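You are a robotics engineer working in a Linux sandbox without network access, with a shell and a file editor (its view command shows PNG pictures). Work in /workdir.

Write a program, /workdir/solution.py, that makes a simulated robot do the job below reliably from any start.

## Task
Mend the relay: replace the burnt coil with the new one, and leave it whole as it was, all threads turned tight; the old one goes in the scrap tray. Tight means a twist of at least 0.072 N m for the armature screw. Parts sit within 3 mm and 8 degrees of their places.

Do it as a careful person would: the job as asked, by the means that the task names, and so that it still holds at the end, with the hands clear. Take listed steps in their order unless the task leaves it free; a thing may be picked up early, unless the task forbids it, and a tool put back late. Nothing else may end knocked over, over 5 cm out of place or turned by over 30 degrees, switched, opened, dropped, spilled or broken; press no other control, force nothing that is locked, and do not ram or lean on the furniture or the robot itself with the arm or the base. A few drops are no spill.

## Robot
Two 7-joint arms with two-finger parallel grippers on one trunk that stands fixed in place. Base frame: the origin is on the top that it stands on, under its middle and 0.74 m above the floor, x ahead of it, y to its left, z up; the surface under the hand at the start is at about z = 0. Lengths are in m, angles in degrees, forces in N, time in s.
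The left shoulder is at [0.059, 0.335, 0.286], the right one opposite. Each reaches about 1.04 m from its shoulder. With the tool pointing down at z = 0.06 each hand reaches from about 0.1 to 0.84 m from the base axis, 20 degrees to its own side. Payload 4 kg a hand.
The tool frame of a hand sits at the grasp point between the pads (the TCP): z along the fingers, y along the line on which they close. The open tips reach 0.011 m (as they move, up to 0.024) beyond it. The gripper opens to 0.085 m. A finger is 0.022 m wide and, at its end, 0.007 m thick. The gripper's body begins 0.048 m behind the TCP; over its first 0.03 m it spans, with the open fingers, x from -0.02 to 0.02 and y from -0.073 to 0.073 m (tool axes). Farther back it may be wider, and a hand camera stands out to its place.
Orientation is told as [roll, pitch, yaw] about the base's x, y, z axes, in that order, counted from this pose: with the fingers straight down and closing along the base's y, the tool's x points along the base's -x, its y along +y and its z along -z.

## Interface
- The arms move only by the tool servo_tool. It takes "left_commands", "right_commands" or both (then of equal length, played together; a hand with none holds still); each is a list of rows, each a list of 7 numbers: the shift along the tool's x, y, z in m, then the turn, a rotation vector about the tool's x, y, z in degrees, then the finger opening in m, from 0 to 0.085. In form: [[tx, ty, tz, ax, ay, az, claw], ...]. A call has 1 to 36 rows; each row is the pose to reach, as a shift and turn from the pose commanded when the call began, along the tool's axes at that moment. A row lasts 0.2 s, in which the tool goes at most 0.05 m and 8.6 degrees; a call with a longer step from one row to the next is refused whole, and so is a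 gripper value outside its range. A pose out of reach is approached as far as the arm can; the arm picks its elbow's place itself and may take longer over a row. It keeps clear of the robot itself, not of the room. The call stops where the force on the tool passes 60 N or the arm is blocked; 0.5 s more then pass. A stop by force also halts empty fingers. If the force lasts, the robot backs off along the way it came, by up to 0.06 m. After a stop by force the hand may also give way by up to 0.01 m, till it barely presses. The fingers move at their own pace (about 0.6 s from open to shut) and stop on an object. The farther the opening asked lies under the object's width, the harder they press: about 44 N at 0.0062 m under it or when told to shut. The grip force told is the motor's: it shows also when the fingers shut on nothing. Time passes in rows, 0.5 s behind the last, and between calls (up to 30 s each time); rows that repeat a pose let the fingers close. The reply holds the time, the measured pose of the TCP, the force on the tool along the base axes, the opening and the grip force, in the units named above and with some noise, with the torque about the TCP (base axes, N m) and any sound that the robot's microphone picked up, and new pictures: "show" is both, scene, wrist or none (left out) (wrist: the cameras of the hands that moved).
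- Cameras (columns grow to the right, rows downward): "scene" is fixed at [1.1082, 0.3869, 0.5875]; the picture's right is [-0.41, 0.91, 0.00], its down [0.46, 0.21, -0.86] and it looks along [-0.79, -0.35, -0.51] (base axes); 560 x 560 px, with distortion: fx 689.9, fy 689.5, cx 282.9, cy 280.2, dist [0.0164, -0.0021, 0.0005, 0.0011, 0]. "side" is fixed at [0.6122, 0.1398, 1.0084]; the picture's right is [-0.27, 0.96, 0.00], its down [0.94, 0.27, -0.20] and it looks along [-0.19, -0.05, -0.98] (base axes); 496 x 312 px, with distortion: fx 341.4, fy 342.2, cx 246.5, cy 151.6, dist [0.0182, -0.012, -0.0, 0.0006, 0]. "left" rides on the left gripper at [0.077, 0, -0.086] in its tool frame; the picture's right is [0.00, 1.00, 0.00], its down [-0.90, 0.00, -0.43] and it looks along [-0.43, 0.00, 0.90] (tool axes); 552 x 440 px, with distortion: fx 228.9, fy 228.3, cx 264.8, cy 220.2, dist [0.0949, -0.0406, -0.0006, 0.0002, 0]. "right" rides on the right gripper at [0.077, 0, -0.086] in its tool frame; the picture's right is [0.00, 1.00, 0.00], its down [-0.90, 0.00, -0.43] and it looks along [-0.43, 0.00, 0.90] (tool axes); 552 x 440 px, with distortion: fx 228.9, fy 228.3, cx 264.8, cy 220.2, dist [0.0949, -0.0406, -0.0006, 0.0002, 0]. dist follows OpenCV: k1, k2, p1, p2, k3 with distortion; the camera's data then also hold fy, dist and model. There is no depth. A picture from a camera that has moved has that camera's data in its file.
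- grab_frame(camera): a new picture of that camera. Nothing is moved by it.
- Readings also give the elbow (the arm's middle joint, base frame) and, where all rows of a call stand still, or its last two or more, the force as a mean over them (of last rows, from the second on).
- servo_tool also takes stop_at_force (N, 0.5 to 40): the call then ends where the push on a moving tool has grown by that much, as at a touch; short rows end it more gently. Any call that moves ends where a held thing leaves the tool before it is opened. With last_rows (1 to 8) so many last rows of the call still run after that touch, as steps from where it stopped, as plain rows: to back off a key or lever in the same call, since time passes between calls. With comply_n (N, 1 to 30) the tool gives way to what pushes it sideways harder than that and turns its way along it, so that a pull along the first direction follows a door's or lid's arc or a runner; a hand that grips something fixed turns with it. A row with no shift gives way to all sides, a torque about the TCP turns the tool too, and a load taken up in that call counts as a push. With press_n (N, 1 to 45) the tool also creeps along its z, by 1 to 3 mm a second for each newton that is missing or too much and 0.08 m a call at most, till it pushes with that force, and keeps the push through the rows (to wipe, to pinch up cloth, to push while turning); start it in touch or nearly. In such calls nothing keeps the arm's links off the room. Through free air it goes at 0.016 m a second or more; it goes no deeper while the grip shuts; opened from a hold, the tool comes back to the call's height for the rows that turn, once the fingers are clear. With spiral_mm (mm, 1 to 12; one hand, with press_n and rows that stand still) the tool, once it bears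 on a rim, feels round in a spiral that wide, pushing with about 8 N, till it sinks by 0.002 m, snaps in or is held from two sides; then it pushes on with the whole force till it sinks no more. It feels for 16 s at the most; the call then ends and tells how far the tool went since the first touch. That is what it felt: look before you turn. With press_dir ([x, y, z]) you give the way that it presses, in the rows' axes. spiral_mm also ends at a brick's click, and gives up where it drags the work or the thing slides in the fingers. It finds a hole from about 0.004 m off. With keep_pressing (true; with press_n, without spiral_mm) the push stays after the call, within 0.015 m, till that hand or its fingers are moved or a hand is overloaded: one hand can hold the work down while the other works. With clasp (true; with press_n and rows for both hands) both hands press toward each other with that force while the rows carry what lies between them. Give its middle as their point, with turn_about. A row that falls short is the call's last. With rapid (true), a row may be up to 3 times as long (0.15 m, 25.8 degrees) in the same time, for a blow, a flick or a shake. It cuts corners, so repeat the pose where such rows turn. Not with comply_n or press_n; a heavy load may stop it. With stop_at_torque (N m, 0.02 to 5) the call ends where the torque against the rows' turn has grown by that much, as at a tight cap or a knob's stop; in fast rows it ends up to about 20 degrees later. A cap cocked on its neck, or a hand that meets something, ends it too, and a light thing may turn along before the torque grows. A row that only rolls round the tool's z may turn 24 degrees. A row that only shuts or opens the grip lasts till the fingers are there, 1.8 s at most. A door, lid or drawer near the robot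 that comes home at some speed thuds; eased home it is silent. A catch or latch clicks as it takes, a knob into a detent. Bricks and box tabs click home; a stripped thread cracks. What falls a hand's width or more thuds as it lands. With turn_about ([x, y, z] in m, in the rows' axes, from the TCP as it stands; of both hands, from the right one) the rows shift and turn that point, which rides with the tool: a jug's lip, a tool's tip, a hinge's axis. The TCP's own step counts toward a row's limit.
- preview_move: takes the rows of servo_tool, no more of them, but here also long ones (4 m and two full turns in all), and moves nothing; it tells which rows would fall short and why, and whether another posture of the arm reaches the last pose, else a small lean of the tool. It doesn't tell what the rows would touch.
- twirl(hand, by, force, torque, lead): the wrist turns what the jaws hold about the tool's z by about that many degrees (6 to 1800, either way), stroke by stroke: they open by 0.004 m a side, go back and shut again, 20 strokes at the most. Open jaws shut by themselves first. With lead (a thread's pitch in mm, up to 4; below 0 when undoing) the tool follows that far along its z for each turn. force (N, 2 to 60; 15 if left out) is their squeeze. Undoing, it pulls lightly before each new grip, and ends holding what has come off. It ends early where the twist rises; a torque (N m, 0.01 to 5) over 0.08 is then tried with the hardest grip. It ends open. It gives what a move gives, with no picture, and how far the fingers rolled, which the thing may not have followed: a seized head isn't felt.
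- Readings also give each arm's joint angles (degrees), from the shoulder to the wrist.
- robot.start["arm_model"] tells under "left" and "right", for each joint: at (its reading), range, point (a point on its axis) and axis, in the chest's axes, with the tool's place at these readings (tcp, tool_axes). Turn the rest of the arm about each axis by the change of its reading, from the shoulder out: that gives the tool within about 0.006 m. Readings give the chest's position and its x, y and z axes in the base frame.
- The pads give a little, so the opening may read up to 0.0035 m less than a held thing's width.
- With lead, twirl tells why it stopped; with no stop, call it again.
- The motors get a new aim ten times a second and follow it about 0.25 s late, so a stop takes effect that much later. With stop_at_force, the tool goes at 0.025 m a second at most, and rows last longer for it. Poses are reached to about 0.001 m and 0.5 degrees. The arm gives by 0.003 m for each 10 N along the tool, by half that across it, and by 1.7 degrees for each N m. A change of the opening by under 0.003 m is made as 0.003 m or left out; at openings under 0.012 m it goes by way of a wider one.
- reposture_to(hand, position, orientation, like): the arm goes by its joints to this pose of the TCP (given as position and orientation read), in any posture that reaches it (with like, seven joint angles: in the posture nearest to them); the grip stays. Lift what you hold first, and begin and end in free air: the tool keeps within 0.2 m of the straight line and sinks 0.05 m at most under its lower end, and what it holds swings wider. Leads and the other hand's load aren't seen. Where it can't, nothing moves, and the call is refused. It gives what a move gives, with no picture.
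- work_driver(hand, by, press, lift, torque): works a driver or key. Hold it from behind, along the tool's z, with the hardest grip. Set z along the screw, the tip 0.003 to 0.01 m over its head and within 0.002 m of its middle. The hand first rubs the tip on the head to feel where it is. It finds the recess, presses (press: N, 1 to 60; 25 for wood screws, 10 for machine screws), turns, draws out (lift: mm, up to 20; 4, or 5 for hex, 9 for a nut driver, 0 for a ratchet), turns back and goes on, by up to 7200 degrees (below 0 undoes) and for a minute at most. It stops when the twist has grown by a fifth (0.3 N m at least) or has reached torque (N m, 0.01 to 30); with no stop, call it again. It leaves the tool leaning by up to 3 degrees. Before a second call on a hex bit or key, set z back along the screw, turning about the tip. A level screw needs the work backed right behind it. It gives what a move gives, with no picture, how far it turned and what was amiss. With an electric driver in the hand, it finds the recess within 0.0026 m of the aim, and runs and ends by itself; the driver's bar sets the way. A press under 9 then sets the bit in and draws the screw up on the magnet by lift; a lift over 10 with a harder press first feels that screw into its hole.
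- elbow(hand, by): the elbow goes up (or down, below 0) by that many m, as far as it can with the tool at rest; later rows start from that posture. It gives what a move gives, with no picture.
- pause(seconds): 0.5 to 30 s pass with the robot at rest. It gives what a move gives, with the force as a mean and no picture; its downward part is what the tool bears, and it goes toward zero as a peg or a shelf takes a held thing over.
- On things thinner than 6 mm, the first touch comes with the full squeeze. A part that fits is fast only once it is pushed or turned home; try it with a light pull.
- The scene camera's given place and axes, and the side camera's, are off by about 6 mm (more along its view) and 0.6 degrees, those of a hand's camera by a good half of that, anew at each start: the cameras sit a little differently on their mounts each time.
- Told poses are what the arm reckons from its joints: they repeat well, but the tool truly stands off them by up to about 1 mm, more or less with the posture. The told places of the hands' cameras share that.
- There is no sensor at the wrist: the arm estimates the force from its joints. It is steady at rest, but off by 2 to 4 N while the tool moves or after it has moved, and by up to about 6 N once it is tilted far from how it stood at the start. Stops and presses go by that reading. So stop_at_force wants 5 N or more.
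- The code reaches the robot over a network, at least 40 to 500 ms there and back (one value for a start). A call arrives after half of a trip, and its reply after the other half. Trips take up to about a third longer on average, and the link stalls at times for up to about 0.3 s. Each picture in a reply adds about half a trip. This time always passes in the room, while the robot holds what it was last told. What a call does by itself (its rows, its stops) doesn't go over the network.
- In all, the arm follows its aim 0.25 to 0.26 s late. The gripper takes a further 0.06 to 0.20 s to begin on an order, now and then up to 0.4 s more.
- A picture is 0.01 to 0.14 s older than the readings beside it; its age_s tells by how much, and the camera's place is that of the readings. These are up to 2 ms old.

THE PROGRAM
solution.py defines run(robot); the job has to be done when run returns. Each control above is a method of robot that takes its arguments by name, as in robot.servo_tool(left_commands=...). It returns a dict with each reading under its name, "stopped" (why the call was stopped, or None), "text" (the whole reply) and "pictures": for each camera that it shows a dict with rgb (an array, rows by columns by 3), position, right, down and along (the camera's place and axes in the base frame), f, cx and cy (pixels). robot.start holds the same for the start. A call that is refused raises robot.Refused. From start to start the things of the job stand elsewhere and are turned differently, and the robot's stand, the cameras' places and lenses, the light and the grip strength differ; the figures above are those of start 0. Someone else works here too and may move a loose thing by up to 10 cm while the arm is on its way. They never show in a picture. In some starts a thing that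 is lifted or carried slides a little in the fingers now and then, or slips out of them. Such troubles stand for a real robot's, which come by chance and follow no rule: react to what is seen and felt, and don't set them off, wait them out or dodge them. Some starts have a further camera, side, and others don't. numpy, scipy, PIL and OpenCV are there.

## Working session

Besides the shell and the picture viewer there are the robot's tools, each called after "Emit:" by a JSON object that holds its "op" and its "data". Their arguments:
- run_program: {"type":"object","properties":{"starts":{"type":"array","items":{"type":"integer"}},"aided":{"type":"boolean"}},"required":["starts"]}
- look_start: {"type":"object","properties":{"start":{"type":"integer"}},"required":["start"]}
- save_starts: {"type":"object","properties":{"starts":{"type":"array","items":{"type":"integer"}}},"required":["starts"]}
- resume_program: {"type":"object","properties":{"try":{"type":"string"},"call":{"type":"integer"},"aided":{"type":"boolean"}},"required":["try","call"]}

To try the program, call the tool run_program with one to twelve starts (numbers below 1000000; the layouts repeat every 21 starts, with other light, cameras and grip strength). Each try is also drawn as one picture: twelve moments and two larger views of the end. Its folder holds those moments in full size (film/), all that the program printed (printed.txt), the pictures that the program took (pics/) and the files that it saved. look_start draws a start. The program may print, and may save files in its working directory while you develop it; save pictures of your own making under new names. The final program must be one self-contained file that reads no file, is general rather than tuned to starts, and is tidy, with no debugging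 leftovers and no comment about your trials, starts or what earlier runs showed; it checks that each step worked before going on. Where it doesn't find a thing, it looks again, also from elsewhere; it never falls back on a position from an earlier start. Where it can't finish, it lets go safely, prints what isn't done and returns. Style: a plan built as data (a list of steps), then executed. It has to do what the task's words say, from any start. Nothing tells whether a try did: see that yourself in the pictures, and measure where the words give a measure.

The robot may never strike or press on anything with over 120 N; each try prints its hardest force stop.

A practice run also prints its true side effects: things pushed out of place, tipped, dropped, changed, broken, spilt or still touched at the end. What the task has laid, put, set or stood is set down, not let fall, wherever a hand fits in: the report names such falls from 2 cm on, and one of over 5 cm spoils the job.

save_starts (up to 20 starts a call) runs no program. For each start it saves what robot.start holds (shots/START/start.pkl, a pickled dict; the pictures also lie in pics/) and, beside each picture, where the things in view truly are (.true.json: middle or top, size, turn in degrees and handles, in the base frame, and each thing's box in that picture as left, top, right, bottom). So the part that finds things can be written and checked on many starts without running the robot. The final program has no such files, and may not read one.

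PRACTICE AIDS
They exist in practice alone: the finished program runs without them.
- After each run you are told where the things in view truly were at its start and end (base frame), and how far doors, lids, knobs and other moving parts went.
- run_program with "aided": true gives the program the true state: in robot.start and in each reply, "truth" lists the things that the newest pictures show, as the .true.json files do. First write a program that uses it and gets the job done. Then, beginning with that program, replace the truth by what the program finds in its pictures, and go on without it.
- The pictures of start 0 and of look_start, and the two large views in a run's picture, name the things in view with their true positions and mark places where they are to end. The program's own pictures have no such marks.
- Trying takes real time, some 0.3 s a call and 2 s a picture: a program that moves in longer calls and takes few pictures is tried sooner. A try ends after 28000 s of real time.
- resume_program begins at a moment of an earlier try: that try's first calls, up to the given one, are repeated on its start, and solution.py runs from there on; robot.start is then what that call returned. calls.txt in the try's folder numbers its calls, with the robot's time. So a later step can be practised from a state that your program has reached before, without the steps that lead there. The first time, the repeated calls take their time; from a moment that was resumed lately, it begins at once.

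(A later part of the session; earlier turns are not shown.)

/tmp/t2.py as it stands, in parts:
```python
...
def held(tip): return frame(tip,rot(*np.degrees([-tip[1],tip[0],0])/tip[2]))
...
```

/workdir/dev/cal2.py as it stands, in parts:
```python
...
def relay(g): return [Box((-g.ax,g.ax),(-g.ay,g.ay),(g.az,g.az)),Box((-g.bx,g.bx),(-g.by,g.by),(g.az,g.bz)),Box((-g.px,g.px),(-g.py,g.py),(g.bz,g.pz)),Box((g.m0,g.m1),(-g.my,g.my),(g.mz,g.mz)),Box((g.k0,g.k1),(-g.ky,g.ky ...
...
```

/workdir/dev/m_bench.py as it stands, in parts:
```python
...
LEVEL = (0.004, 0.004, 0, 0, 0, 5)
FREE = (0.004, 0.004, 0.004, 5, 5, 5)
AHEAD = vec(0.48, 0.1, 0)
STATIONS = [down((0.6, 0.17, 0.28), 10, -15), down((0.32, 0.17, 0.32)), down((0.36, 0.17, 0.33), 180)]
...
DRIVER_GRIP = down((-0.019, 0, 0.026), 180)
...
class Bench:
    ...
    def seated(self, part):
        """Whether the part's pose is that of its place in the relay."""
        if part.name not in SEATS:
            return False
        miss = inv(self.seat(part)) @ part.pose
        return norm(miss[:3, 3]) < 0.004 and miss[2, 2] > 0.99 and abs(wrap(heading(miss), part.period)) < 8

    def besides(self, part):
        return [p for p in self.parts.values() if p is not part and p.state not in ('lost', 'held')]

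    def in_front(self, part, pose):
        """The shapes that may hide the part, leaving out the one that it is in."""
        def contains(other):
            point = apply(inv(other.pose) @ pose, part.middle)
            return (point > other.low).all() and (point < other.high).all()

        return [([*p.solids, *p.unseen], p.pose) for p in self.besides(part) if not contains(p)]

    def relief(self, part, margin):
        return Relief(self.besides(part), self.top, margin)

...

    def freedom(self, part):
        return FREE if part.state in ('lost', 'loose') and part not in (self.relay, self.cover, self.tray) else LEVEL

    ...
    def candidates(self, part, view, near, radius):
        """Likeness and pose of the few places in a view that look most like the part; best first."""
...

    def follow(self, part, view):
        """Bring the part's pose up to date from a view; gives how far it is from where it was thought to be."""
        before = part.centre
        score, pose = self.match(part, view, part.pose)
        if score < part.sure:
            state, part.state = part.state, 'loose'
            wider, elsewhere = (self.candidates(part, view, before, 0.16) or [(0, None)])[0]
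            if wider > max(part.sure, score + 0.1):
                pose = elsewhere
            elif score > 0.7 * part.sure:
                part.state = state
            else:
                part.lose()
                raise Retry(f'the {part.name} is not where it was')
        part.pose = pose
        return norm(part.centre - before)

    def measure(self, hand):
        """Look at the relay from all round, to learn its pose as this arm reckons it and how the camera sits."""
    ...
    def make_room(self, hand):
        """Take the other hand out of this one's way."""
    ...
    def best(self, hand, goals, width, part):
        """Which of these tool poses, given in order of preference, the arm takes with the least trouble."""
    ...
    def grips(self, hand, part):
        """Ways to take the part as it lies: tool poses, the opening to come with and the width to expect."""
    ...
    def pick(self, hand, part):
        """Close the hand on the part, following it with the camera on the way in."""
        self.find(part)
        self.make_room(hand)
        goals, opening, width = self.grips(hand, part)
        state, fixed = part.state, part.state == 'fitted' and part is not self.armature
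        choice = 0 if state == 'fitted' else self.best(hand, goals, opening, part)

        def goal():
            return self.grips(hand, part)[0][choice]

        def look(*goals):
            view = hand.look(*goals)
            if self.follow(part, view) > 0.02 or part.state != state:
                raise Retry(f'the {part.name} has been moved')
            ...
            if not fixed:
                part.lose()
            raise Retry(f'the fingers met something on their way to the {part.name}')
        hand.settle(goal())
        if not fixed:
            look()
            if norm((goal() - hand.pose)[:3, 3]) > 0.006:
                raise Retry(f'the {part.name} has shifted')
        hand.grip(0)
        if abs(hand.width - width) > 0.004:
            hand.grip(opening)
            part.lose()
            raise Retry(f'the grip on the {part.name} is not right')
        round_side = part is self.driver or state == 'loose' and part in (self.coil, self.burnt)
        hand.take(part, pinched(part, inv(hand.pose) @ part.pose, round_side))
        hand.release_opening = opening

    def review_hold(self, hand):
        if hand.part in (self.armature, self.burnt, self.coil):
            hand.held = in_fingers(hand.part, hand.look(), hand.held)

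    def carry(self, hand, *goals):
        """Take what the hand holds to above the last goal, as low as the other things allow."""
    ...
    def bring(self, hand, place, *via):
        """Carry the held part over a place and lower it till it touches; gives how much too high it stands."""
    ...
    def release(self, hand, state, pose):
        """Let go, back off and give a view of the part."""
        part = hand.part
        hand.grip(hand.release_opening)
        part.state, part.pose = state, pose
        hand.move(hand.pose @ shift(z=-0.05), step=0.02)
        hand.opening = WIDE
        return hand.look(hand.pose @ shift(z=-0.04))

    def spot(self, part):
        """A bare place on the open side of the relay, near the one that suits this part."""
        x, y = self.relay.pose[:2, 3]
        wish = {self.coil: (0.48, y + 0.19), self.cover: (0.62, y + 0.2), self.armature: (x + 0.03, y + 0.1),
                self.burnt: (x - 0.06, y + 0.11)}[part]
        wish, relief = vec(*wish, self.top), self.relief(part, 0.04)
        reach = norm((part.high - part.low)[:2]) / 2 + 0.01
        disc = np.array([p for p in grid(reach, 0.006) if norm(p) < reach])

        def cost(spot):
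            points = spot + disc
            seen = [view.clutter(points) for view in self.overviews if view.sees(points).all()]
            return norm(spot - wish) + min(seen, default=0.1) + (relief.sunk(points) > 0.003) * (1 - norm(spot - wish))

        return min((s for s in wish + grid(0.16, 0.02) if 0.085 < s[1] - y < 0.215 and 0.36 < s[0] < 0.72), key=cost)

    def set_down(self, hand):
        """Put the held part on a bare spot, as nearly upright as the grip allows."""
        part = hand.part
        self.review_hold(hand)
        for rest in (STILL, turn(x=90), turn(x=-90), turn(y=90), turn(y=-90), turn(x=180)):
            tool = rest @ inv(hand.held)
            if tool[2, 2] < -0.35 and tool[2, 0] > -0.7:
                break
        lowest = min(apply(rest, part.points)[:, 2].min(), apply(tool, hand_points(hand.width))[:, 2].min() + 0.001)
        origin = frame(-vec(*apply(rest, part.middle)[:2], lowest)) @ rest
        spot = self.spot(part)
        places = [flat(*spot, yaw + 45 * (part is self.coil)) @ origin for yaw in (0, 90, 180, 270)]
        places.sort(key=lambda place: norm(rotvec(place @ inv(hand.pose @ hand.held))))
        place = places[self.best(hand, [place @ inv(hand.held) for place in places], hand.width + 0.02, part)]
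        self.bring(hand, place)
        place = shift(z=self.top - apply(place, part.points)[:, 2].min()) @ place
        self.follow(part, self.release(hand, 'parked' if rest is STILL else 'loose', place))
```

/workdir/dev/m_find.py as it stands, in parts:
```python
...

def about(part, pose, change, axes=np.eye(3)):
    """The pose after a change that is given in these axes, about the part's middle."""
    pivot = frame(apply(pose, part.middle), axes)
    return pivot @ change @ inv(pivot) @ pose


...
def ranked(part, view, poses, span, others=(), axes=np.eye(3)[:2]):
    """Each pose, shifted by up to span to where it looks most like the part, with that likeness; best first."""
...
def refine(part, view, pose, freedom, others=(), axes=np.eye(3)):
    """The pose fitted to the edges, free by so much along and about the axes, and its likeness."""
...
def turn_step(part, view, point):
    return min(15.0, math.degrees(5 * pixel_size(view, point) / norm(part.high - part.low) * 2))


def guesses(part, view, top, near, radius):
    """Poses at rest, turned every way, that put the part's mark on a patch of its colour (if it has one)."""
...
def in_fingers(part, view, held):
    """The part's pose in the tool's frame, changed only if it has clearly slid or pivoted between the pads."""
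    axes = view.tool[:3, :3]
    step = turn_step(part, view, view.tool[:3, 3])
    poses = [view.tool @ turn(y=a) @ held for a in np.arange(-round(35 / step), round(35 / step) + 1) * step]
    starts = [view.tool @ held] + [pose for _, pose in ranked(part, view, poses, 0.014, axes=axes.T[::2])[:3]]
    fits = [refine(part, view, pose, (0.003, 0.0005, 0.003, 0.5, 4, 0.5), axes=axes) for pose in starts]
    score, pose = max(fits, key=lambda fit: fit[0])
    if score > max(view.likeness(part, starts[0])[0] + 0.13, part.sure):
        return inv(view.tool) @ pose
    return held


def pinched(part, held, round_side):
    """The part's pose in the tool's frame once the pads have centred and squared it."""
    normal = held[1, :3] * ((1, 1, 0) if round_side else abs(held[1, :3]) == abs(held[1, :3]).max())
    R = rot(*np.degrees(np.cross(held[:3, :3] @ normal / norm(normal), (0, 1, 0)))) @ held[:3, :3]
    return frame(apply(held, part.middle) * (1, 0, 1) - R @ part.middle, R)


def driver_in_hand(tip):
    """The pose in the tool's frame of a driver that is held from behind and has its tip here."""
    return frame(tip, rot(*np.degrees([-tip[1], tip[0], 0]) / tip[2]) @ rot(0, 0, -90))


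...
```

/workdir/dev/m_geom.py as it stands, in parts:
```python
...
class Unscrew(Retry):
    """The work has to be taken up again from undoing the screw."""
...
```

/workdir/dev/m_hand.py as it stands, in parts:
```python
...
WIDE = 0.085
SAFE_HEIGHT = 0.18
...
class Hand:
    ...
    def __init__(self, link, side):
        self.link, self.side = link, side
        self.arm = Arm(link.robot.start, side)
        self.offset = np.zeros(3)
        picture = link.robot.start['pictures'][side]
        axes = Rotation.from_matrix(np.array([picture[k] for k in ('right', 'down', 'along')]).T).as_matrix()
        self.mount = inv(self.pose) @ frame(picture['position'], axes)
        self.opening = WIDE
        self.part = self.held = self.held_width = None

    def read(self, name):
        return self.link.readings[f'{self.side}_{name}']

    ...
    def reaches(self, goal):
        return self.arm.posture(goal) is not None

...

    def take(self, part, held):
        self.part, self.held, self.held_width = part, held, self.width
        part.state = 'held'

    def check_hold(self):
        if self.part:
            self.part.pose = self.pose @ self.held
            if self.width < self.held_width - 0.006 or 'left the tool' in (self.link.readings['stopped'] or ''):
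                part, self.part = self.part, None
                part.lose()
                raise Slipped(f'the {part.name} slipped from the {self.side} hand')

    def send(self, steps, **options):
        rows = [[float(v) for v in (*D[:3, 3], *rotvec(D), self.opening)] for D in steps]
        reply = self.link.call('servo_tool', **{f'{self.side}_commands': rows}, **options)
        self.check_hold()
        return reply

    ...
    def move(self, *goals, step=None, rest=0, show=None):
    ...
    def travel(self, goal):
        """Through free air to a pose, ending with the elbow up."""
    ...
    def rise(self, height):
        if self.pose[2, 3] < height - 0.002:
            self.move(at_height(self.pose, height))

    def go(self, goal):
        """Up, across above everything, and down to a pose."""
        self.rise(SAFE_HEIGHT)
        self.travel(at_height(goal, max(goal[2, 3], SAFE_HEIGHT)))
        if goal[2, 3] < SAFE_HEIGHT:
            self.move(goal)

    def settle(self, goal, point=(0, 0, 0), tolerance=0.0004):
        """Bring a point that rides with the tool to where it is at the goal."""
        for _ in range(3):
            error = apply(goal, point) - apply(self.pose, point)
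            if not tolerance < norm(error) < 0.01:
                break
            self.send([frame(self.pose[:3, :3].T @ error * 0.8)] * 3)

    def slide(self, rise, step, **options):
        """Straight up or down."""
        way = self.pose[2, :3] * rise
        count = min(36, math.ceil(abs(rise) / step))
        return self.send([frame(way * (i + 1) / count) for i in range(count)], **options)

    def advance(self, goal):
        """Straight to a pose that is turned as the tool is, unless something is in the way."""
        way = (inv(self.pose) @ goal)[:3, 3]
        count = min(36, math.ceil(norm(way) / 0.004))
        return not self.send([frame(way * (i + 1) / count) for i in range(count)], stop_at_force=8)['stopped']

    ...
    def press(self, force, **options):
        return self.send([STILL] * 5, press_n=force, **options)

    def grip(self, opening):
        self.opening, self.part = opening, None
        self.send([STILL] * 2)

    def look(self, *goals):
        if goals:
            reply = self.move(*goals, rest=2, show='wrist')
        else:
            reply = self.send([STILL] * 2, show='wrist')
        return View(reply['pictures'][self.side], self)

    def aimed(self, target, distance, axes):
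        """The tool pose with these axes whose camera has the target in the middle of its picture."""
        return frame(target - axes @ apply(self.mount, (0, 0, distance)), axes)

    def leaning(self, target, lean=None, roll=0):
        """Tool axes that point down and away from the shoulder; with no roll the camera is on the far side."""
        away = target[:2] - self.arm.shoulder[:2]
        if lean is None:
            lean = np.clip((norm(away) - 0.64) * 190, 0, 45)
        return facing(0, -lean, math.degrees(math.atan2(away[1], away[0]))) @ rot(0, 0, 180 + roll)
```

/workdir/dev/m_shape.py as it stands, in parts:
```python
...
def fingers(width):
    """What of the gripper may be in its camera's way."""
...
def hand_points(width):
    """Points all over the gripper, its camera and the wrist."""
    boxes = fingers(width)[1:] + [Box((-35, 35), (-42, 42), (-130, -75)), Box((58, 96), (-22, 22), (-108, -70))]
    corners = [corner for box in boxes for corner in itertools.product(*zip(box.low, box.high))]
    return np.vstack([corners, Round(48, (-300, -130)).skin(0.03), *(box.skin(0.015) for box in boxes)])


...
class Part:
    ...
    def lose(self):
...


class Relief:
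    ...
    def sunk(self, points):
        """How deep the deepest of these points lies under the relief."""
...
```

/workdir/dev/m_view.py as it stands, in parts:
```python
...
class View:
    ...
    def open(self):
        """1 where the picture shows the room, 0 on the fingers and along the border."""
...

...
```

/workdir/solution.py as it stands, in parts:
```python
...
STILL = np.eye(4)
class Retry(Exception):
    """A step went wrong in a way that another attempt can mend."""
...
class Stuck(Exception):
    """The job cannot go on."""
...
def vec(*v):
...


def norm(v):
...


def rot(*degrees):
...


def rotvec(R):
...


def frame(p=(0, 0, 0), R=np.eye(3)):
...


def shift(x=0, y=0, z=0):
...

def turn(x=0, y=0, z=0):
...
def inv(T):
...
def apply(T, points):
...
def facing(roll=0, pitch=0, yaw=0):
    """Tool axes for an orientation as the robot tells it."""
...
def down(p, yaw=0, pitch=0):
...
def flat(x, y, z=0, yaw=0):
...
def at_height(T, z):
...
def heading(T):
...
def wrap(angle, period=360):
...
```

```bash
cd /workdir && python - <<'EOF'
def sub(fn,a,b):
    s=open(fn).read(); assert s.count(a)==1,(fn,a,s.count(a)); open(fn,'w').write(s.replace(a,b))
def between(fn,a,b,new):
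    s=open(fn).read(); i=s.index(a); j=s.index(b,i); open(fn,'w').write(s[:i]+new+s[j:])
H,B='dev/m_hand.py','dev/m_bench.py'
sub(H,'''        self.opening = WIDE
        self.part''','''        self.opening = self.room = WIDE
        self.part''')
sub(H,'''    def take(self, part, held):
        self.part, self.held, self.held_width = part, held, self.width
        part.state = 'held'

''','')
between(H,'    def grip(self, opening):','    def look(self','''    def close(self, width):
        """Shut the fingers on something of this width, or open them again; tells whether it was there."""
        self.room, self.opening = self.opening, 0
        self.send([STILL] * 2)
        gripped = abs(self.width - width) < 0.0045
        if not gripped:
            self.let_go()
        return gripped

    def take(self, part, held):
        self.part, self.held, self.held_width = part, held, self.width
        part.state = 'held'

    def let_go(self):
        self.opening, self.part = self.room, None
        self.send([STILL] * 2)

''')
sub(B,"p.state not in ('lost', 'held')]","p.state != 'lost']")
between(B,'    def freedom(self, part):','    def follow(self','''    def fit(self, part, view, pose):
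        """The likeness and pose of the part's edges in a view; it is taken to lie level unless it clearly doesn't."""
        others = self.in_front(part, pose)
        level = refine(part, view, pose, LEVEL, others)
        if part.state in ('parked', 'fitted') or part in (self.relay, self.cover, self.tray):
            return level
        tilted = refine(part, view, level[1], FREE, others)
        return tilted if tilted[0] > level[0] + 0.03 else level

    def match(self, part, view, pose):
        """The likeness and pose of the part in a view, close to this pose."""
        step = turn_step(part, view, apply(pose, part.middle))
        turned = [about(part, pose, turn(z=step * i)) for i in range(-2, 3)]
        starts = [pose, ranked(part, view, turned, 0.012, self.in_front(part, pose))[0][1]]
        return best_of(self.fit(part, view, start) for start in starts)

    def search(self, part, view, near, radius, wrong=()):
        """The likeness and pose of what looks most like the part in a view, away from places known to be wrong."""
        taken = np.vstack([AHEAD + 9, *(apply(p.pose, p.points) for p in self.besides(part) if p is not self.relay)])
        poses = list(guesses(part, view, self.top, near, radius))
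        if part.colour and part.name in SEATS:
            poses.append(self.seat(part))
        tried, fits = [*wrong] * 3, []
        for _, pose in ranked(part, view, poses, 0.015):
            centre = apply(pose, part.middle)
            if (np.linalg.norm(taken - centre, axis=1).min() > 0.01
                    and sum(norm(centre - other) < 0.03 for other in tried) < 3):
                tried.append(centre)
                fits.append(self.fit(part, view, pose))
            if len(fits) == 7:
                break
        return best_of(fits)

    def accept(self, part, score, pose):
        if score > part.sure:
            part.pose = pose
            part.state = 'fitted' if self.seated(part) else 'loose'
        return score > part.sure

    def vantages(self, point, distance, rolls):
        """Poses from which the left camera sees a point, the hand keeping to the open part of the table."""
        target = vec(max(point[0], 0.3), max(point[1], AHEAD[1]), point[2])
        poses = [self.left.aimed(target, distance, self.left.leaning(target, roll=roll)) for roll in rolls]
        return [pose for pose in poses if self.left.reaches(pose)]

    def find(self, part):
        """Look for a lost part, first around where it was, then all over the table; two views have to agree."""
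        if part.state != 'lost':
            return
        left, wrong, plan = self.left, [], []
        self.make_room(left)
        left.opening = WIDE
        near = AHEAD if part.pose is None else vec(*part.centre[:2], self.top)
        if part.pose is not None:
            plan = [(pose, near, 0.25) for pose in self.vantages(near, 0.33, (0, -70, 70))]
        if part is not self.cover or norm(near - self.relay.pose[:3, 3]) > 0.05:
            aside = [shift(0.04, 0.07) @ station @ turn(z=-40) for station in STATIONS]
            plan += [(pose, near if part is self.cover else AHEAD, 0.6) for pose in STATIONS[::-1] + aside]
        for station, around, radius in plan:
            left.go(station)
            score, pose = self.search(part, left.look(), around, radius, wrong)
            if score > 0.85 * part.sure:
                for vantage in self.vantages(apply(pose, part.middle), 0.24, (35, -35)):
                    left.go(vantage)
                    if self.accept(part, *self.match(part, left.look(), pose)):
                        return
                wrong.append(apply(pose, part.middle))
        if part is not self.cover or norm(near - self.relay.pose[:3, 3]) > 0.05:
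            raise Stuck(f'the {part.name} is nowhere to be seen')
        part.pose, part.state = self.seat(part), 'fitted'

''')
sub(B,"wider, elsewhere = (self.candidates(part, view, before, 0.16) or [(0, None)])[0]","wider, elsewhere = self.search(part, view, before, 0.16)")
sub('dev/m_find.py','def about(part','''def best_of(fits):
    return max(fits, key=lambda fit: fit[0], default=(0, None))


def about(part''')
sub('dev/m_find.py',"    score, pose = max(fits, key=lambda fit: fit[0])\n","    score, pose = best_of(fits)\n")
sub(B,"choice = 0 if state == 'fitted' else self.best(hand, goals, opening, part)","""proper = state == 'fitted' or state == 'parked' and part is self.driver
        choice = 0 if proper else self.best(hand, goals, opening, part)""")
between(B,'        hand.grip(0)\n','    def review_hold','''        if not hand.close(width):
            part.lose()
            raise Retry(f'the grip on the {part.name} is not right')
        round_side = part is self.driver or state == 'loose' and part in (self.coil, self.burnt)
        hand.take(part, pinched(part, inv(hand.pose) @ part.pose, round_side))

''')
sub(B,"hand.grip(hand.release_opening)","hand.let_go()")
sub(B,"self.burnt: (x - 0.06, y + 0.11)}[part]","self.burnt: (x - 0.06, y + 0.11), self.driver: (0.36, y + 0.13)}[part]")
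sub(B,"reach = norm((part.high - part.low)[:2]) / 2 + 0.01","reach = norm(part.high - part.low) / 2 + 0.005")
sub(B,"and 0.36 < s[0] < 0.72","and 0.35 < s[0] < 0.72")
sub(B,"for rest in (STILL, turn(x=90),","for rest in (part.rests[0], turn(x=90),")
sub(B,"'parked' if rest is STILL else","'parked' if rest is STILL else")
EOF
cat > dev/m_job.py <<'EOF'


# ---------------------------------------------------------------- the job

SCREW_X = -0.025
HALF_PITCH = 0.00035
# Heights over the table of a driver's tip that sits in the screw.
TIGHT, HALFWAY, UNDONE = 0.081, 0.0833, 0.0854
TIP = vec(0, 0, 0.168)
HANDLE_WIDTH = 0.0285
AIMS = 0.001 * np.array([(0, 0), (1, 0), (-1, 0), (0, 1), (0, -1), (0, 0), (2, 0), (-2, 0), (0, 2), (0, -2)])


class Job(Bench):
    """The steps of the repair. Each one can be begun again after a setback."""

    def __init__(self, robot):
        super().__init__(robot)
        self.level = TIGHT
        self.driver_place = None
        self.gauged = False
        self.tab_trust = None

    def survey(self):
        left = self.left
        self.make_room(left)
        self.overviews = []
        for station in STATIONS:
            left.go(station)
            self.overviews.append(left.look())
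        self.spot_out(self.relay, self.overviews)
        views = self.overviews + self.measure(left)[::4]
        for part in (self.cover, self.armature, self.burnt):
            part.pose, part.state = self.seat(part), 'fitted'
        for part in (self.tray, self.driver, self.coil):
            self.spot_out(part, views)

    def spot_out(self, part, views):
        part.lose()
        if not self.accept(part, *best_of(self.search(part, view, AHEAD, 0.6) for view in views)):
            self.find(part)

    def measure_relay(self):
        self.measure(self.left)
        self.measure(self.right)

    # ------------------------------------------------------------ the parts

    def lift(self, part):
        """Take a part in the left hand and draw it off what it stands on."""
        left = self.left
        self.find(part)
        screwed_on = part is self.armature and part.state == 'fitted'
        self.pick(left, part)
        if not screwed_on:
            left.slide(0.012, 0.002)
            return
        gripped = left.pose
        stopped = left.slide(0.012, 0.001, stop_at_force=8)['stopped']
        if not stopped:
            self.review_hold(left)
        if stopped or apply(inv(self.relay.pose) @ left.pose @ left.held, (-0.033, 0, 0))[2] < 0.08:
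            left.advance(gripped)
            self.release(left, 'fitted', self.seat(part))
            raise Unscrew('the screw still holds the armature')

    def set_aside(self, name):
        part = self.parts[name]
        for _ in range(4):
            if part.state == 'parked':
                return
            self.lift(part)
            self.set_down(self.left)
        raise Retry(f'the {name} does not stand')

    def ready_coil(self):
        """Stand the new coil on the table, and turn its frame so that its tabs are on the y sides."""
        left, coil = self.left, self.coil
        if coil.state == 'parked' and self.tab_trust is not None:
            return
        self.tab_trust = None
        self.set_aside(coil.name)
        contrast, first = {}, 225 + wrap(heading(coil.pose) - 225, 90)
        for yaw in (first, first + 90):
            goal = left.aimed(apply(coil.pose, (0, 0, 0.015)), 0.17, facing(0, -40, yaw))
            goal[2, 3] += max(self.relief(None, 0.01).sunk(apply(goal, hand_points(WIDE))) + 0.01, 0)
            if not contrast:
                left.go(goal)
            view = left.look(goal)
            if self.follow(coil, view) > 0.01 or coil.state != 'parked':
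                raise Retry('the new coil has been moved')
            side = 90 * round((yaw + 180 - heading(coil.pose)) / 90)
            contrast[side % 180] = tab_contrast(view, coil.pose @ turn(z=side)) + 0.03
        left.move(left.pose @ shift(z=-0.04))
        self.tab_trust = min(abs(math.log(contrast[90] / contrast[0])), 2)
        if contrast[0] > contrast[90]:
            coil.pose = coil.pose @ turn(z=90)

    def in_tray(self, part):
        point = apply(inv(self.tray.pose), part.centre)
        return (abs(point) < (0.055, 0.04, 0.04)).all()

    def scrap_coil(self):
        left, burnt, tray = self.left, self.burnt, self.tray
        self.find(tray)
        self.find(burnt)
        if self.in_tray(burnt):
            return
        if burnt.state != 'fitted':
            self.set_aside(burnt.name)
        self.lift(burnt)

        def place():
            square = flat(*tray.pose[:3, 3], wrap(heading(tray.pose), 180)) @ shift(0.015, 0, 0.004)
            return self.facing_left_arm(square)

        via = [down((self.relay.pose[0, 3] - 0.09, self.relay.pose[1, 3], 0.1), 180)]
        for _ in range(3):
            self.carry(left, *via, shift(z=0.04) @ place() @ inv(left.held))
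            via = []
            if self.follow(tray, left.look()) < 0.008:
                break
        if abs(self.bring(left, place())) > 0.009:
            tray.lose()
            raise Retry('the burnt coil did not reach the floor of the tray')
        self.follow(burnt, self.release(left, 'parked', place()))
        if not self.in_tray(burnt):
            raise Retry('the burnt coil is not in the tray')

    def facing_left_arm(self, place):
        """The place of a held part that is the same both ways round, the way that has the camera on the far side."""
        return place if (place @ inv(self.left.held))[0, 0] > 0 else place @ turn(z=180)

    def too_high(self, place):
        return (self.left.pose @ self.left.held - place)[2, 3]

    def confirm_seated(self, part, place):
        self.follow(part, self.release(self.left, 'fitted', place))
        miss = inv(place) @ part.pose
        if part.state != 'fitted' or norm(miss[:2, 3]) > 0.0027 or abs(heading(miss)) > 6:
            part.state = 'loose'
            raise Retry(f'the {part.name} does not sit in its place')

    def fit_coil(self):
        left, coil = self.left, self.coil
        self.find(coil)
        if coil.state == 'fitted':
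            return
        self.ready_coil()
        self.lift(coil)
        seat = self.facing_left_arm(self.seat(coil))
        if self.bring(left, seat) > 0.003:
            left.press(8, spiral_mm=4)
        left.press(12)
        if self.too_high(seat) > 0.0025:
            self.tab_trust -= 1.5
            if self.tab_trust < 0:
                self.tab_trust, left.held = 1, left.held @ turn(z=90)
            raise Retry('the new coil does not go into its socket')
        self.confirm_seated(coil, seat)

    def fit_armature(self):
        armature = self.armature
        self.find(armature)
        if armature.state == 'fitted':
            return
        self.set_aside(armature.name)
        self.lift(armature)
        if self.bring(self.left, self.seat(armature)) > 0.003:
            raise Retry('the armature does not lie down on its posts')
        self.confirm_seated(armature, self.seat(armature))
        self.level = UNDONE

    def snaps(self, forces):
        return any('heard: snap' in self.left.press(force)['text'] for force in forces)

    def fit_cover(self):
        left, cover = self.left, self.cover
        self.find(cover)
        if cover.state != 'fitted':
            self.set_aside(cover.name)
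        self.lift(cover)
        seat = self.facing_left_arm(self.seat(cover))
        if self.bring(left, seat) > 0.004:
            left.press(8, spiral_mm=5)
        if self.too_high(seat) > 0.008:
            raise Retry('the cover does not go over the relay')
        snapped = self.snaps((15, 23, 30))
        if not snapped and self.too_high(seat) > 0.004:
            raise Retry('the cover does not go onto the base')
        self.release(left, 'fitted', seat)
        if not snapped:
            self.push_cover_home()

    def push_cover_home(self):
        """Press on the cover's top with the shut fingers."""
        left = self.left
        touch = self.seat(self.cover) @ down((0, 0, self.cover.high[2] + 0.023), 180)
        left.opening = 0
        left.move(shift(z=0.03) @ touch, rest=4)
        left.advance(shift(z=-0.003) @ touch)
        snapped = self.snaps((20, 35, 45))
        high = (left.pose - touch)[2, 3]
        left.slide(0.04, 0.01)
        if not snapped and high > 0.001:
            raise Retry('the cover does not snap on')

    # ------------------------------------------------------------ the driver

    @property
    def wielding(self):
        """Whether the left hand holds the driver from behind."""
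        return self.left.part is self.driver and self.left.held[2, 2] > 0.9

    def meeting(self):
        """The poses of the right and the left hand in which they pass the driver."""
        right = frame((0.35, self.relay.pose[1, 3] + 0.15, 0.15), rot(0, 0, 8) @ rot(45, 0, 0) @ facing(0, 0, 90))
        return right, right @ inv(DRIVER_GRIP) @ self.driver.rests[0] @ inv(driver_in_hand(TIP))

    def hand_over(self, giver, taker, goal, held):
        taker.move(goal @ shift(z=-0.06), rest=1)
        arrived = taker.advance(goal)
        if arrived:
            taker.settle(goal)
        giver.check_hold()
        if not (arrived and taker.close(HANDLE_WIDTH)):
            raise Retry(f'the {taker.side} hand did not get hold of the driver')
        taker.take(self.driver, held)
        giver.let_go()

    def fetch_driver(self):
        """The right hand picks the driver up across its handle and passes it to the left one."""
        left, right, driver = self.left, self.right, self.driver
        give, take = self.meeting()
        self.find(driver)
        lying = driver.pose @ inv(driver.rests[0])
        driver.pose, driver.state = flat(*lying[:2, 3], self.top, heading(lying)) @ driver.rests[0], 'parked'
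        self.pick(right, driver)
        self.driver_place = right.pose @ right.held
        right.slide(0.01, 0.002)
        right.rise(0.15)
        right.travel(give)
        right.settle(give)
        left.opening = 0.05
        left.travel(take @ shift(z=-0.1))
        self.hand_over(right, left, take, driver_in_hand(TIP))

    def gauge_tip(self):
        """Measure with the right camera where the driver's tip is in the left hand."""
        left, right = self.left, self.right
        give, take = self.meeting()
        if norm((left.pose - take)[:3, 3]) > 0.02:
            left.slide(0.04, 0.01)
            left.travel(shift(z=0.06) @ take)
            left.move(take)
        if norm((right.pose - give)[:3, 3]) > 0.12:
            right.opening = 0.06
            right.travel(at_height(give @ shift(z=-0.14), 0.33))
            right.move(give @ shift(z=-0.14))
        right.move(give @ shift(z=-0.07), give @ shift(0.06, 0, -0.07))
        sightings = []
        for rolls in ((90,), (0, -90), (0,)):
            left.move(*(take @ turn(z=roll) for roll in rolls), rest=2)
            sightings.append((right.look(), left.pose))
        score, tip = best_of(locate_tip(sightings, left.held[:3, 3] + (0, 0, dz)) for dz in (0, -0.012, 0.012))
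        right.move(give @ shift(z=-0.07))
        if score < 0.28:
            raise Retry('the right camera does not show the driver\'s tip')
        left.held = driver_in_hand(tip)

    def return_driver(self):
        """Lay the driver back where it was taken from, out of whichever hand, or from where it has fallen."""
        left, right, driver = self.left, self.right, self.driver
        if self.wielding:
            self.gauge_tip()
            give, take = self.meeting()
            slid = TIP - left.held[:3, 3]
            closer = min(slid[2], 0.008)
            offer = take @ shift(0.28 * slid[0], 0.28 * slid[1], closer)
            left.move(offer, rest=1)
            left.settle(offer)
            self.hand_over(left, right, give, shift(x=closer - slid[2]) @ inv(DRIVER_GRIP) @ driver.rests[0])
            left.move(offer @ shift(z=-0.1), step=0.03)
        elif self.driver_place is None:
            return
        elif right.part is None:
            self.find(driver)
            if not any(right.reaches(goal @ shift(z=-0.14)) for goal in self.grips(right, driver)[0]):
                self.lift(driver)
                self.set_down(left)
            self.pick(right, driver)
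            if self.armature.state == 'fitted':
                self.armature.lose()
        self.make_room(right)
        if right.pose[2, 3] > 0.1:
            right.travel(at_height(self.driver_place @ inv(right.held), 0.15))
        self.bring(right, self.driver_place)
        self.follow(driver, self.release(right, 'parked', self.driver_place))
        if norm(driver.centre - apply(self.driver_place, driver.middle)) > 0.025:
            raise Retry('the driver does not lie in its place')
        self.driver_place = None

    def stroke(self, sense, aim, force):
        """Set the tip on the screw and turn it; gives the tip's height while it presses, and whether the screw is tight."""
        left, tip = self.left, self.left.held[:3, 3]
        goal = self.relay.pose @ down((SCREW_X + aim[0], aim[1], self.level + 0.008), 150 + 90 * sense) @ frame(-tip)
        if norm((left.pose - goal)[:2, 3]) > 0.03:
            self.make_room(left)
            left.move(shift(z=0.07) @ left.pose)
            left.travel(shift(z=0.06) @ goal)
        left.move(goal, step=0.01, rest=1)
        left.settle(goal, tip)
        wrist = left.read('joint angles')[6]

        def twist(degrees, rows, torque):
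            steps = [STILL] * 5 + [turn(z=sense * degrees * (i + 1) / rows) for i in range(rows)]
            stop = {'stop_at_torque': torque} if sense > 0 else {}
            return 'torque' in (left.send(steps, press_n=force, turn_about=tip.tolist(), **stop)['stopped'] or '')

        stopped = twist(90 if sense > 0 and self.level < TIGHT + 0.0008 else 179.9, 22, 0.3)
        level = apply(inv(self.relay.pose) @ left.pose, tip)[2]
        tight = stopped and twist(24, 12, 0.25)
        left.slide(0.008, 0.003)
        back = np.clip(left.arm.sense * (wrist - left.read('joint angles')[6]), -179.9, 179.9)
        left.send([turn(z=back * min(i + 1, 9) / 9) for i in range(10)])
        return level, tight

    def strokes(self, sense):
        """Work the screw. After each stroke with the tip in the recess, give its heights since it was last gauged."""
        levels, misses, aim, stalls = [], [], 0, 0
        self.gauge_tip()
        for _ in range(70):
            level, tight = self.stroke(sense, AIMS[aim % len(AIMS)], min(6 + 3 * stalls, 12))
            change = level - self.level + sense * HALF_PITCH
            if abs(change) < 0.001 if levels else change < 0.0016:
                self.level, misses = level, []
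                levels.append(level)
                yield levels, tight
                idle = len(levels) > 6 and sense * (levels[-7] - level) < 0.0005
                if not idle or sense < 0 and level > HALFWAY:
                    continue
                stalls, aim = stalls + 1, aim + 1
                if sense > 0 and level > HALFWAY and stalls > 1:
                    raise Unscrew('the screw does not find its thread')
            elif not levels:
                misses.append(level)
                aim += 1
                if len(misses) < 5:
                    continue
                self.level, misses = min(misses), []
            self.gauge_tip()
            levels = []
        raise Retry('the screw does not follow the driver')

    def undo_screw(self):
        if not self.wielding:
            self.return_driver()
            self.find(self.armature)
            if self.armature.state != 'fitted':
                return
            self.fetch_driver()
        needed = (UNDONE - self.level) / HALF_PITCH + 2
        for count, (levels, _) in enumerate(self.strokes(-1), 1):
            if count >= needed and len(levels) > 3 and levels[-1] > HALFWAY and levels[-1] - levels[-4] < 0.0006:
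                return

    def tighten_screw(self):
        if not self.wielding:
            self.return_driver()
            self.fit_armature()
            self.fetch_driver()
        for levels, tight in self.strokes(1):
            if tight and levels[-1] > HALFWAY:
                raise Unscrew('the screw binds before it is down')
            if tight:
                return

    # ------------------------------------------------------------ setbacks and the end

    def recover(self):
        """Draw the empty hands back, and put down what the hands hold but for a driver that is at work."""
        for hand in (self.right, self.left):
            if hand.part is None and hand.pose[2, 3] < 0.22:
                if hand.opening == 0:
                    hand.let_go()
                hand.move(hand.pose @ shift(z=-0.09), step=0.02)
        if self.right.part:
            self.return_driver()
        if self.left.part and not self.wielding:
            self.set_down(self.left)

    def clear_hands(self):
        self.make_room(self.left)
        self.make_room(self.right)

    def give_up(self):
        def lay_down(hand):
            if hand.part:
                hand.advance(at_height(hand.pose, self.top + 0.025))
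                hand.let_go()
            hand.rise(SAFE_HEIGHT)

        for action in (self.recover, self.return_driver, lambda: lay_down(self.left), lambda: lay_down(self.right)):
            try:
                action()
            except (Retry, Stuck, self.link.robot.Refused):
                continue


PLAN = [
    ('look the table over', Job.survey),
    ('stand the new coil ready', Job.ready_coil),
    ('take the cover off', Job.set_aside, 'cover'),
    ('measure the open relay', Job.measure_relay),
    ('undo the armature screw', Job.undo_screw),
    ('put the screwdriver back', Job.return_driver),
    ('take the armature off', Job.set_aside, 'armature'),
    ('put the burnt coil in the scrap tray', Job.scrap_coil),
    ('fit the new coil', Job.fit_coil),
    ('put the armature on', Job.fit_armature),
    ('tighten the armature screw', Job.tighten_screw),
    ('put the screwdriver back again', Job.return_driver),
    ('snap the cover on', Job.fit_cover),
    ('take the hands clear', Job.clear_hands),
]
MOST_SETBACKS = 8


def run(robot):
    job, setbacks = Job(robot), [0] * len(PLAN)
    index, troubled = 0, False
    while index < len(PLAN):
        text, action, *arguments = PLAN[index]
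        try:
            if troubled:
                job.recover()
            action(job, *arguments)
            index, troubled = index + 1, False
        except (Retry, Stuck, robot.Refused) as trouble:
            print(f'{text}: {trouble}')
            setbacks[index] += 1
            if isinstance(trouble, Stuck) or setbacks[index] > MOST_SETBACKS:
                job.give_up()
                print('Not done:', '; '.join(step[0] for step in PLAN[index:]))
                return
            if isinstance(trouble, Unscrew):
                index = [step[1] for step in PLAN].index(Job.undo_screw)
            troubled = True
    print('The relay is mended.')
EOF
sed -i '/self.gauged = False/d' dev/m_job.py
cat > dev/d_log.py <<'EOF'


# ---- development only: logging against the truth
import pickle, traceback
np.set_printoptions(precision=2,suppress=True,linewidth=220)
class D: calls=0; t=0; truth={}; fresh=set(); n=0; tag=''; f=open('log.txt','w'); job=None; rest={}; last=''
TN={'cover':'relay cover','armature':'relay armature','burnt coil':'burnt coil','new coil':'coil','driver':'cross screwdriver','tray':'scrap tray'}
def log(*a): print(f'[{D.calls} t{D.t:.0f}]',*a,file=D.f,flush=True)
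def note(rep):
    t=rep.get('truth') or []
    if isinstance(t,dict): t=t['things']
    for x in t:
        if 'centre' not in x: continue
        n=x['name']; D.truth[n]=x; c=vec(*x['centre'])
        h=next((h for h in((D.job.left,D.job.right) if D.job else()) if h.part and TN[h.part.name]==n),None)
        if h:
            o=apply(inv(h.pose),c); old=D.rest.get((n,h.side)); D.rest.pop(n,None)
            if old is None or np.abs(o-old).max()>.0026:
                log('INHAND' if old is None else 'SLIDE',n,h.side,o*1e3,'belief',apply(h.held,h.part.middle)*1e3,'yaw',x['yaw'],'tilt',x['tilt'],'z',c[2]); D.rest[n,h.side]=o
        else:
            D.rest.pop((n,'left'),None); D.rest.pop((n,'right'),None); old=D.rest.get(n)
            if old is None or np.abs(c-old).max()>.004:
                if n!='armature screw': log('AT' if old is None else 'MOVED',n,x['centre'],'yaw',x['yaw'],'tilt',x['tilt'])
                D.rest[n]=c
def err(part,pose):
    t=D.truth.get(TN.get(part.name))
    if t is None or pose is None: return ''
    lying=pose@inv(part.rests[0])
    return f"err {(apply(pose,part.middle)-t['centre'])*1e3} yaw {wrap(heading(lying)-t['yaw'],min(part.period,180)):.1f} tilt {math.degrees(math.acos(np.clip(lying[2,2],-1,1))):.0f}/{t['tilt']}"
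def patch(cls,name):
    def deco(f):
        old=getattr(cls,name); setattr(cls,name,lambda s,*a,**k:f(old,s,*a,**k))
    return deco
@patch(Link,'call')
def _(old,s,name,**k):
    try: rep=old(s,name,**k)
    except s.robot.Refused as e:
        log('REFUSED',name,str(e)[:200]); raise
    D.calls+=1; D.t=rep['time_s']; note(rep)
    odd=[l for l in rep['text'].split('\n') if l.strip() and not l.startswith(('left_','right_','chest','time_s','stopped in','picture','truth')) and not any(w in l for w in('joints allow','hardest press','stops so far'))]
    if odd and name!='reposture_to' or any('heard' in l for l in odd): log('TEXT',[l[:160] for l in odd])
    if rep['stopped'] and not('stop_at_force' in k and 'grew' in rep['stopped']): log('STOPPED',rep['stopped'][:170])
    return rep
@patch(View,'__init__')
def _(old,s,pic,hand):
    old(s,pic,hand); D.n+=1; pic=dict(pic); pic['rgb']=cv2.imencode('.png',pic['rgb'])[1]
    name=[f.name for f in traceback.extract_stack() if f.name not in('_','<lambda>','look','__init__','<genexpr>')][-1]; s.name=D.last=f'{D.n:03d}_{name}'
    state={p.name:(p.state,p.pose) for p in D.job.parts.values()}
    pickle.dump(dict(pic=pic,side=hand.side,last={k:v for k,v in hand.link.readings.items() if k not in('pictures','text','truth')},truth=dict(D.truth),mount=hand.mount,offset=hand.offset,state=state,held=hand.held,part=hand.part and hand.part.name),open(f'S_{s.name}.pkl','wb'))
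@patch(Job,'__init__')
def _(old,s,robot): old(s,robot); D.job=s; note(robot.start)
@patch(Bench,'match')
def _(old,s,part,view,pose):
    r=old(s,part,view,pose); log(' match',part.name,part.state,view.name,f'{r[0]:.2f} d',(apply(r[1],part.middle)-apply(pose,part.middle))*1e3,err(part,r[1])); return r
@patch(Bench,'search')
def _(old,s,part,view,*a):
    r=old(s,part,view,*a); log(' search',part.name,view.name,f'{r[0]:.2f}',None if r[1] is None else apply(r[1],part.middle)*1e3,err(part,r[1])); return r
@patch(Bench,'measure')
def _(old,s,h):
    r=old(s,h); log(' measure',h.side,s.relay.pose[:3,3]*1e3,f'{heading(s.relay.pose):.2f}','offset',h.offset*1e3); return r
@patch(Bench,'spot')
def _(old,s,p):
    r=old(s,p); log(' spot',p.name,r*1e3); return r
@patch(Bench,'review_hold')
def _(old,s,h):
    b=h.held; old(s,h)
    if h.held is not b: log(' REVIEW',h.part.name,D.last,(apply(h.held,h.part.middle)-apply(b,h.part.middle))*1e3,rotvec(h.held@inv(b)),err(h.part,h.pose@h.held))
@patch(Hand,'lower')
def _(old,s,g):
    r=old(s,g); log(' lower',s.part.name,f'{r*1e3:.1f}',(s.pose-g)[:2,3]*1e3,'q',np.round(s.read('joint angles')),err(s.part,s.pose@s.held)); return r
@patch(Hand,'press')
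def _(old,s,f,**k):
    r=old(s,f,**k); log(' press',f,k,s.pose[:3,3]*1e3,s.read('wrist_force')); return r
@patch(Hand,'close')
def _(old,s,w):
    r=old(s,w); log(' close',s.side,r,s.width,s.read('wrist_force'),s.read('orientation'),'q',np.round(s.read('joint angles'))); return r
@patch(Job,'stroke')
def _(old,s,sense,aim,force):
    S='armature screw'; a=D.truth.get(S,{}).get('yaw',0); r=old(s,sense,aim,force); t=D.truth.get(S)
    log(' stroke',sense,aim*1e3,force,f'level {r[0]*1e3:.1f}',r[1],*(('d',(-sense*(t['yaw']-a))%360,'top',t['foot_top_z'][1]) if t else())); return r
def _tip(sightings,tip,old=locate_tip):
    r=old(sightings,tip); t=D.truth.get(TN['driver'])
    log(' tip',f'{r[0]:.2f}',(r[1]-TIP)*1e3,'true',t and round((apply(inv(sightings[-1][1]),t['centre'])[2]+.1023-.168)*1e3,1)); return r
locate_tip=_tip
def _tabs(view,side,old=tab_contrast):
    r=old(view,side); t=D.truth.get('coil'); log(' tabs',view.name,f'{r:.3f}','true side',t and abs(round(wrap(heading(side)-t['yaw'],180)))); return r
tab_contrast=_tabs
def _cal(*a,old=calibrate):
    r=old(*a); log(' calibrate',f'{r[0]:.2f}'); return r
calibrate=_cal
def _step(text,f):
    def g(job,*a):
        log('==',text)
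        try: return f(job,*a)
        except Exception as e:
            log('TROUBLE',type(e).__name__,e,[f'{x.name}:{x.lineno}' for x in traceback.extract_tb(e.__traceback__) if x.name not in('_','<lambda>','g')]); raise
    return g
_w={}
for _s in PLAN:
    if _s[1] not in _w: _w[_s[1]]=_step(_s[1].__name__,_s[1])
PLAN=[(s[0],_w[s[1]],*s[2:]) for s in PLAN]
Job.undo_screw=_w[Job.undo_screw]; Job.recover=_step('recover',Job.recover)
def run(robot,old=run):
    old(robot); log('END',{n:(t['centre'],t['yaw'],t['tilt']) for n,t in D.truth.items()}); print('calls',D.calls,'time',D.t)
EOF
cat > mk <<'EOF'
#!/bin/bash
# mk [dev]: build solution.py
cd /workdir; cat dev/m_{geom,hand,shape,view,parts,find,bench,job}.py > solution.py
[ -n "$1" ] && cat "${@/#/dev/}" >> solution.py
python -m py_compile solution.py && wc -l solution.py; python -m pyflakes solution.py 2>/dev/null | grep -v "redefinition"
EOF
chmod +x mk; ./mk d_log.py; cat dev/x_tq.py
```

```text
1725 solution.py
def run(robot):
    k=Link(robot); L=Hand(k,'left'); L.opening=0; S='armature screw'; tip=[0,0,.17]
    def go(n,deg,tq,press=6):
        y0=heading(L.pose); a0=k.truth[S]['yaw'] if S in k.truth else 0
        rep=L.send([STILL]*4+[turn(z=deg*j) for j in range(1,n+1)],press_n=press,turn_about=tip,**({'stop_at_torque':tq} if tq else {}))
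        t1=L.read('wrist_torque')[2]; k.call('pause',seconds=.6)
        print(n,deg,tq,press,'hand',round(wrap(y0-heading(L.pose)),1),'screw',round(wrap(a0-k.truth[S]['yaw']),1),'z',round(apply(L.pose,tip)[2]*1e3,1),'Tz',t1,L.read('wrist_torque')[2],'F',L.read('wrist_force')[2],(rep['stopped'] or '')[:18],flush=True)
    def again():
        L.slide(.008,.003); L.send([turn(z=-20*j) for j in range(1,10)]+[turn(z=-179.9)]); L.slide(-.003,.003)
    L.look()
    go(10,2,.15); go(10,2,.2); go(10,2,.25); again(); go(30,4,.2); go(10,2,.3); go(10,2,.3); again(); go(22,8,.3); again(); go(22,8,None); again(); go(22,8,None,12); again(); go(22,8,None,20)
```

Emit:
{"op": "run_program", "data": {"starts": [4,2], "aided": true}}

```text
start 4: the program ran to its end; ended at 183 s after 71 calls; force stops 0; side effects: none; picture: runs/024_start4/film.png
truly, at the start (base frame, m): coil middle [0.864, 0.262, 0.024], turned 140.0 degrees; relay armature middle [0.552, 0.12, 0.084], turned 180.0 degrees; relay cover middle [0.55, 0.12, 0.06], turned 180.0 degrees; burnt coil middle [0.556, 0.12, 0.053], turned 180.0 degrees; scrap tray top [0.31, -0.008, 0.004], turned -167.0 degrees; cross screwdriver middle [0.332, 0.174, 0.015], turned -36.0 degrees; scrap tray middle [0.31, -0.008, 0.015], turned -167.0 degrees; leaflet middle [0.669, -0.081, 0.133], turned 176.0 degrees
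truly, at the end (base frame, m): coil middle [0.863, 0.261, 0.024], turned 140.0 degrees; relay armature middle [0.552, 0.12, 0.084], turned 180.0 degrees; armature screw middle [0.525, 0.12, 0.077], turned 180.0 degrees; relay cover middle [0.55, 0.12, 0.06], turned 180.0 degrees; burnt coil middle [0.556, 0.12, 0.053], turned 180.0 degrees; scrap tray top [0.31, -0.008, 0.004], turned -167.0 degrees; kitting board middle [0.78, 0.163, 0.008], turned -166.0 degrees; leaflet middle [0.669, -0.081, 0.133], turned 176.0 degrees
stand the new coil ready: the new coil has been moved
stand the new coil ready: the new coil has shifted
stand the new coil ready: the left hand fell short of its goal
stand the new coil ready: the new coil has shifted
stand the new coil ready: the left hand fell short of its goal
stand the new coil ready: the new coil has shifted
stand the new coil ready: the left hand fell short of its goal
stand the new coil ready: the new coil has shifted
stand the new coil ready: the left hand fell short of its goal
Not done: stand the new coil ready; take the cover off; measure the open relay; undo the armature screw; put the screwdriver back; take the armature off; put the burnt coil in the scrap tray; fit the new coil; put the armature on; tighten the armature screw; put the screwdriver back again; snap the cover on; take the hands clear
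calls 71 time 182.4

start 2: the program ran to its end; ended at 1692 s after 669 calls; force stops 0; side effects: none; picture: runs/024_start2/film.png
truly, at the start (base frame, m): coil middle [0.681, 0.166, 0.021], turned 48.0 degrees; relay armature middle [0.502, 0.07, 0.084], turned 180.0 degrees; armature screw middle [0.475, 0.07, 0.077], turned 180.0 degrees; relay cover middle [0.5, 0.07, 0.06], turned 180.0 degrees; burnt coil middle [0.506, 0.07, 0.053], turned 180.0 degrees; scrap tray top [0.242, -0.063, 0.004], turned -178.0 degrees; leaflet middle [0.59, -0.188, 0.133], turned -177.0 degrees; scrap tray middle [0.242, -0.063, 0.015], turned -178.0 degrees; cross screwdriver middle [0.23, 0.053, 0.015], turned -6.0 degrees; kitting board middle [0.78, 0.03, 0.008], turned 180.0 degrees
truly, at the end (base frame, m): coil middle [0.506, 0.07, 0.053], turned 0.0 degrees; relay armature middle [0.502, 0.07, 0.084], turned 180.0 degrees; armature screw middle [0.475, 0.07, 0.077], turned -52.0 degrees; relay cover middle [0.5, 0.07, 0.06], turned 180.0 degrees; burnt coil middle [0.256, -0.062, 0.025], turned -179.0 degrees; scrap tray top [0.242, -0.063, 0.004], turned -178.0 degrees; leaflet middle [0.59, -0.188, 0.133], turned -177.0 degrees; cross screwdriver middle [0.229, 0.054, 0.015], turned -8.0 degrees; kitting board middle [0.78, 0.03, 0.008], turned 180.0 degrees; scrap tray middle [0.242, -0.063, 0.015], turned -178.0 degrees
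snap the cover on: the left hand fell short of its goal
snap the cover on: the left hand fell short of its goal
snap the cover on: the left hand fell short of its goal
snap the cover on: the left hand fell short of its goal
snap the cover on: the left hand fell short of its goal
snap the cover on: the left hand fell short of its goal
snap the cover on: the left hand fell short of its goal
snap the cover on: the left hand fell short of its goal
snap the cover on: the left hand fell short of its goal
Not done: snap the cover on; take the hands clear
calls 669 time 1691.8
```

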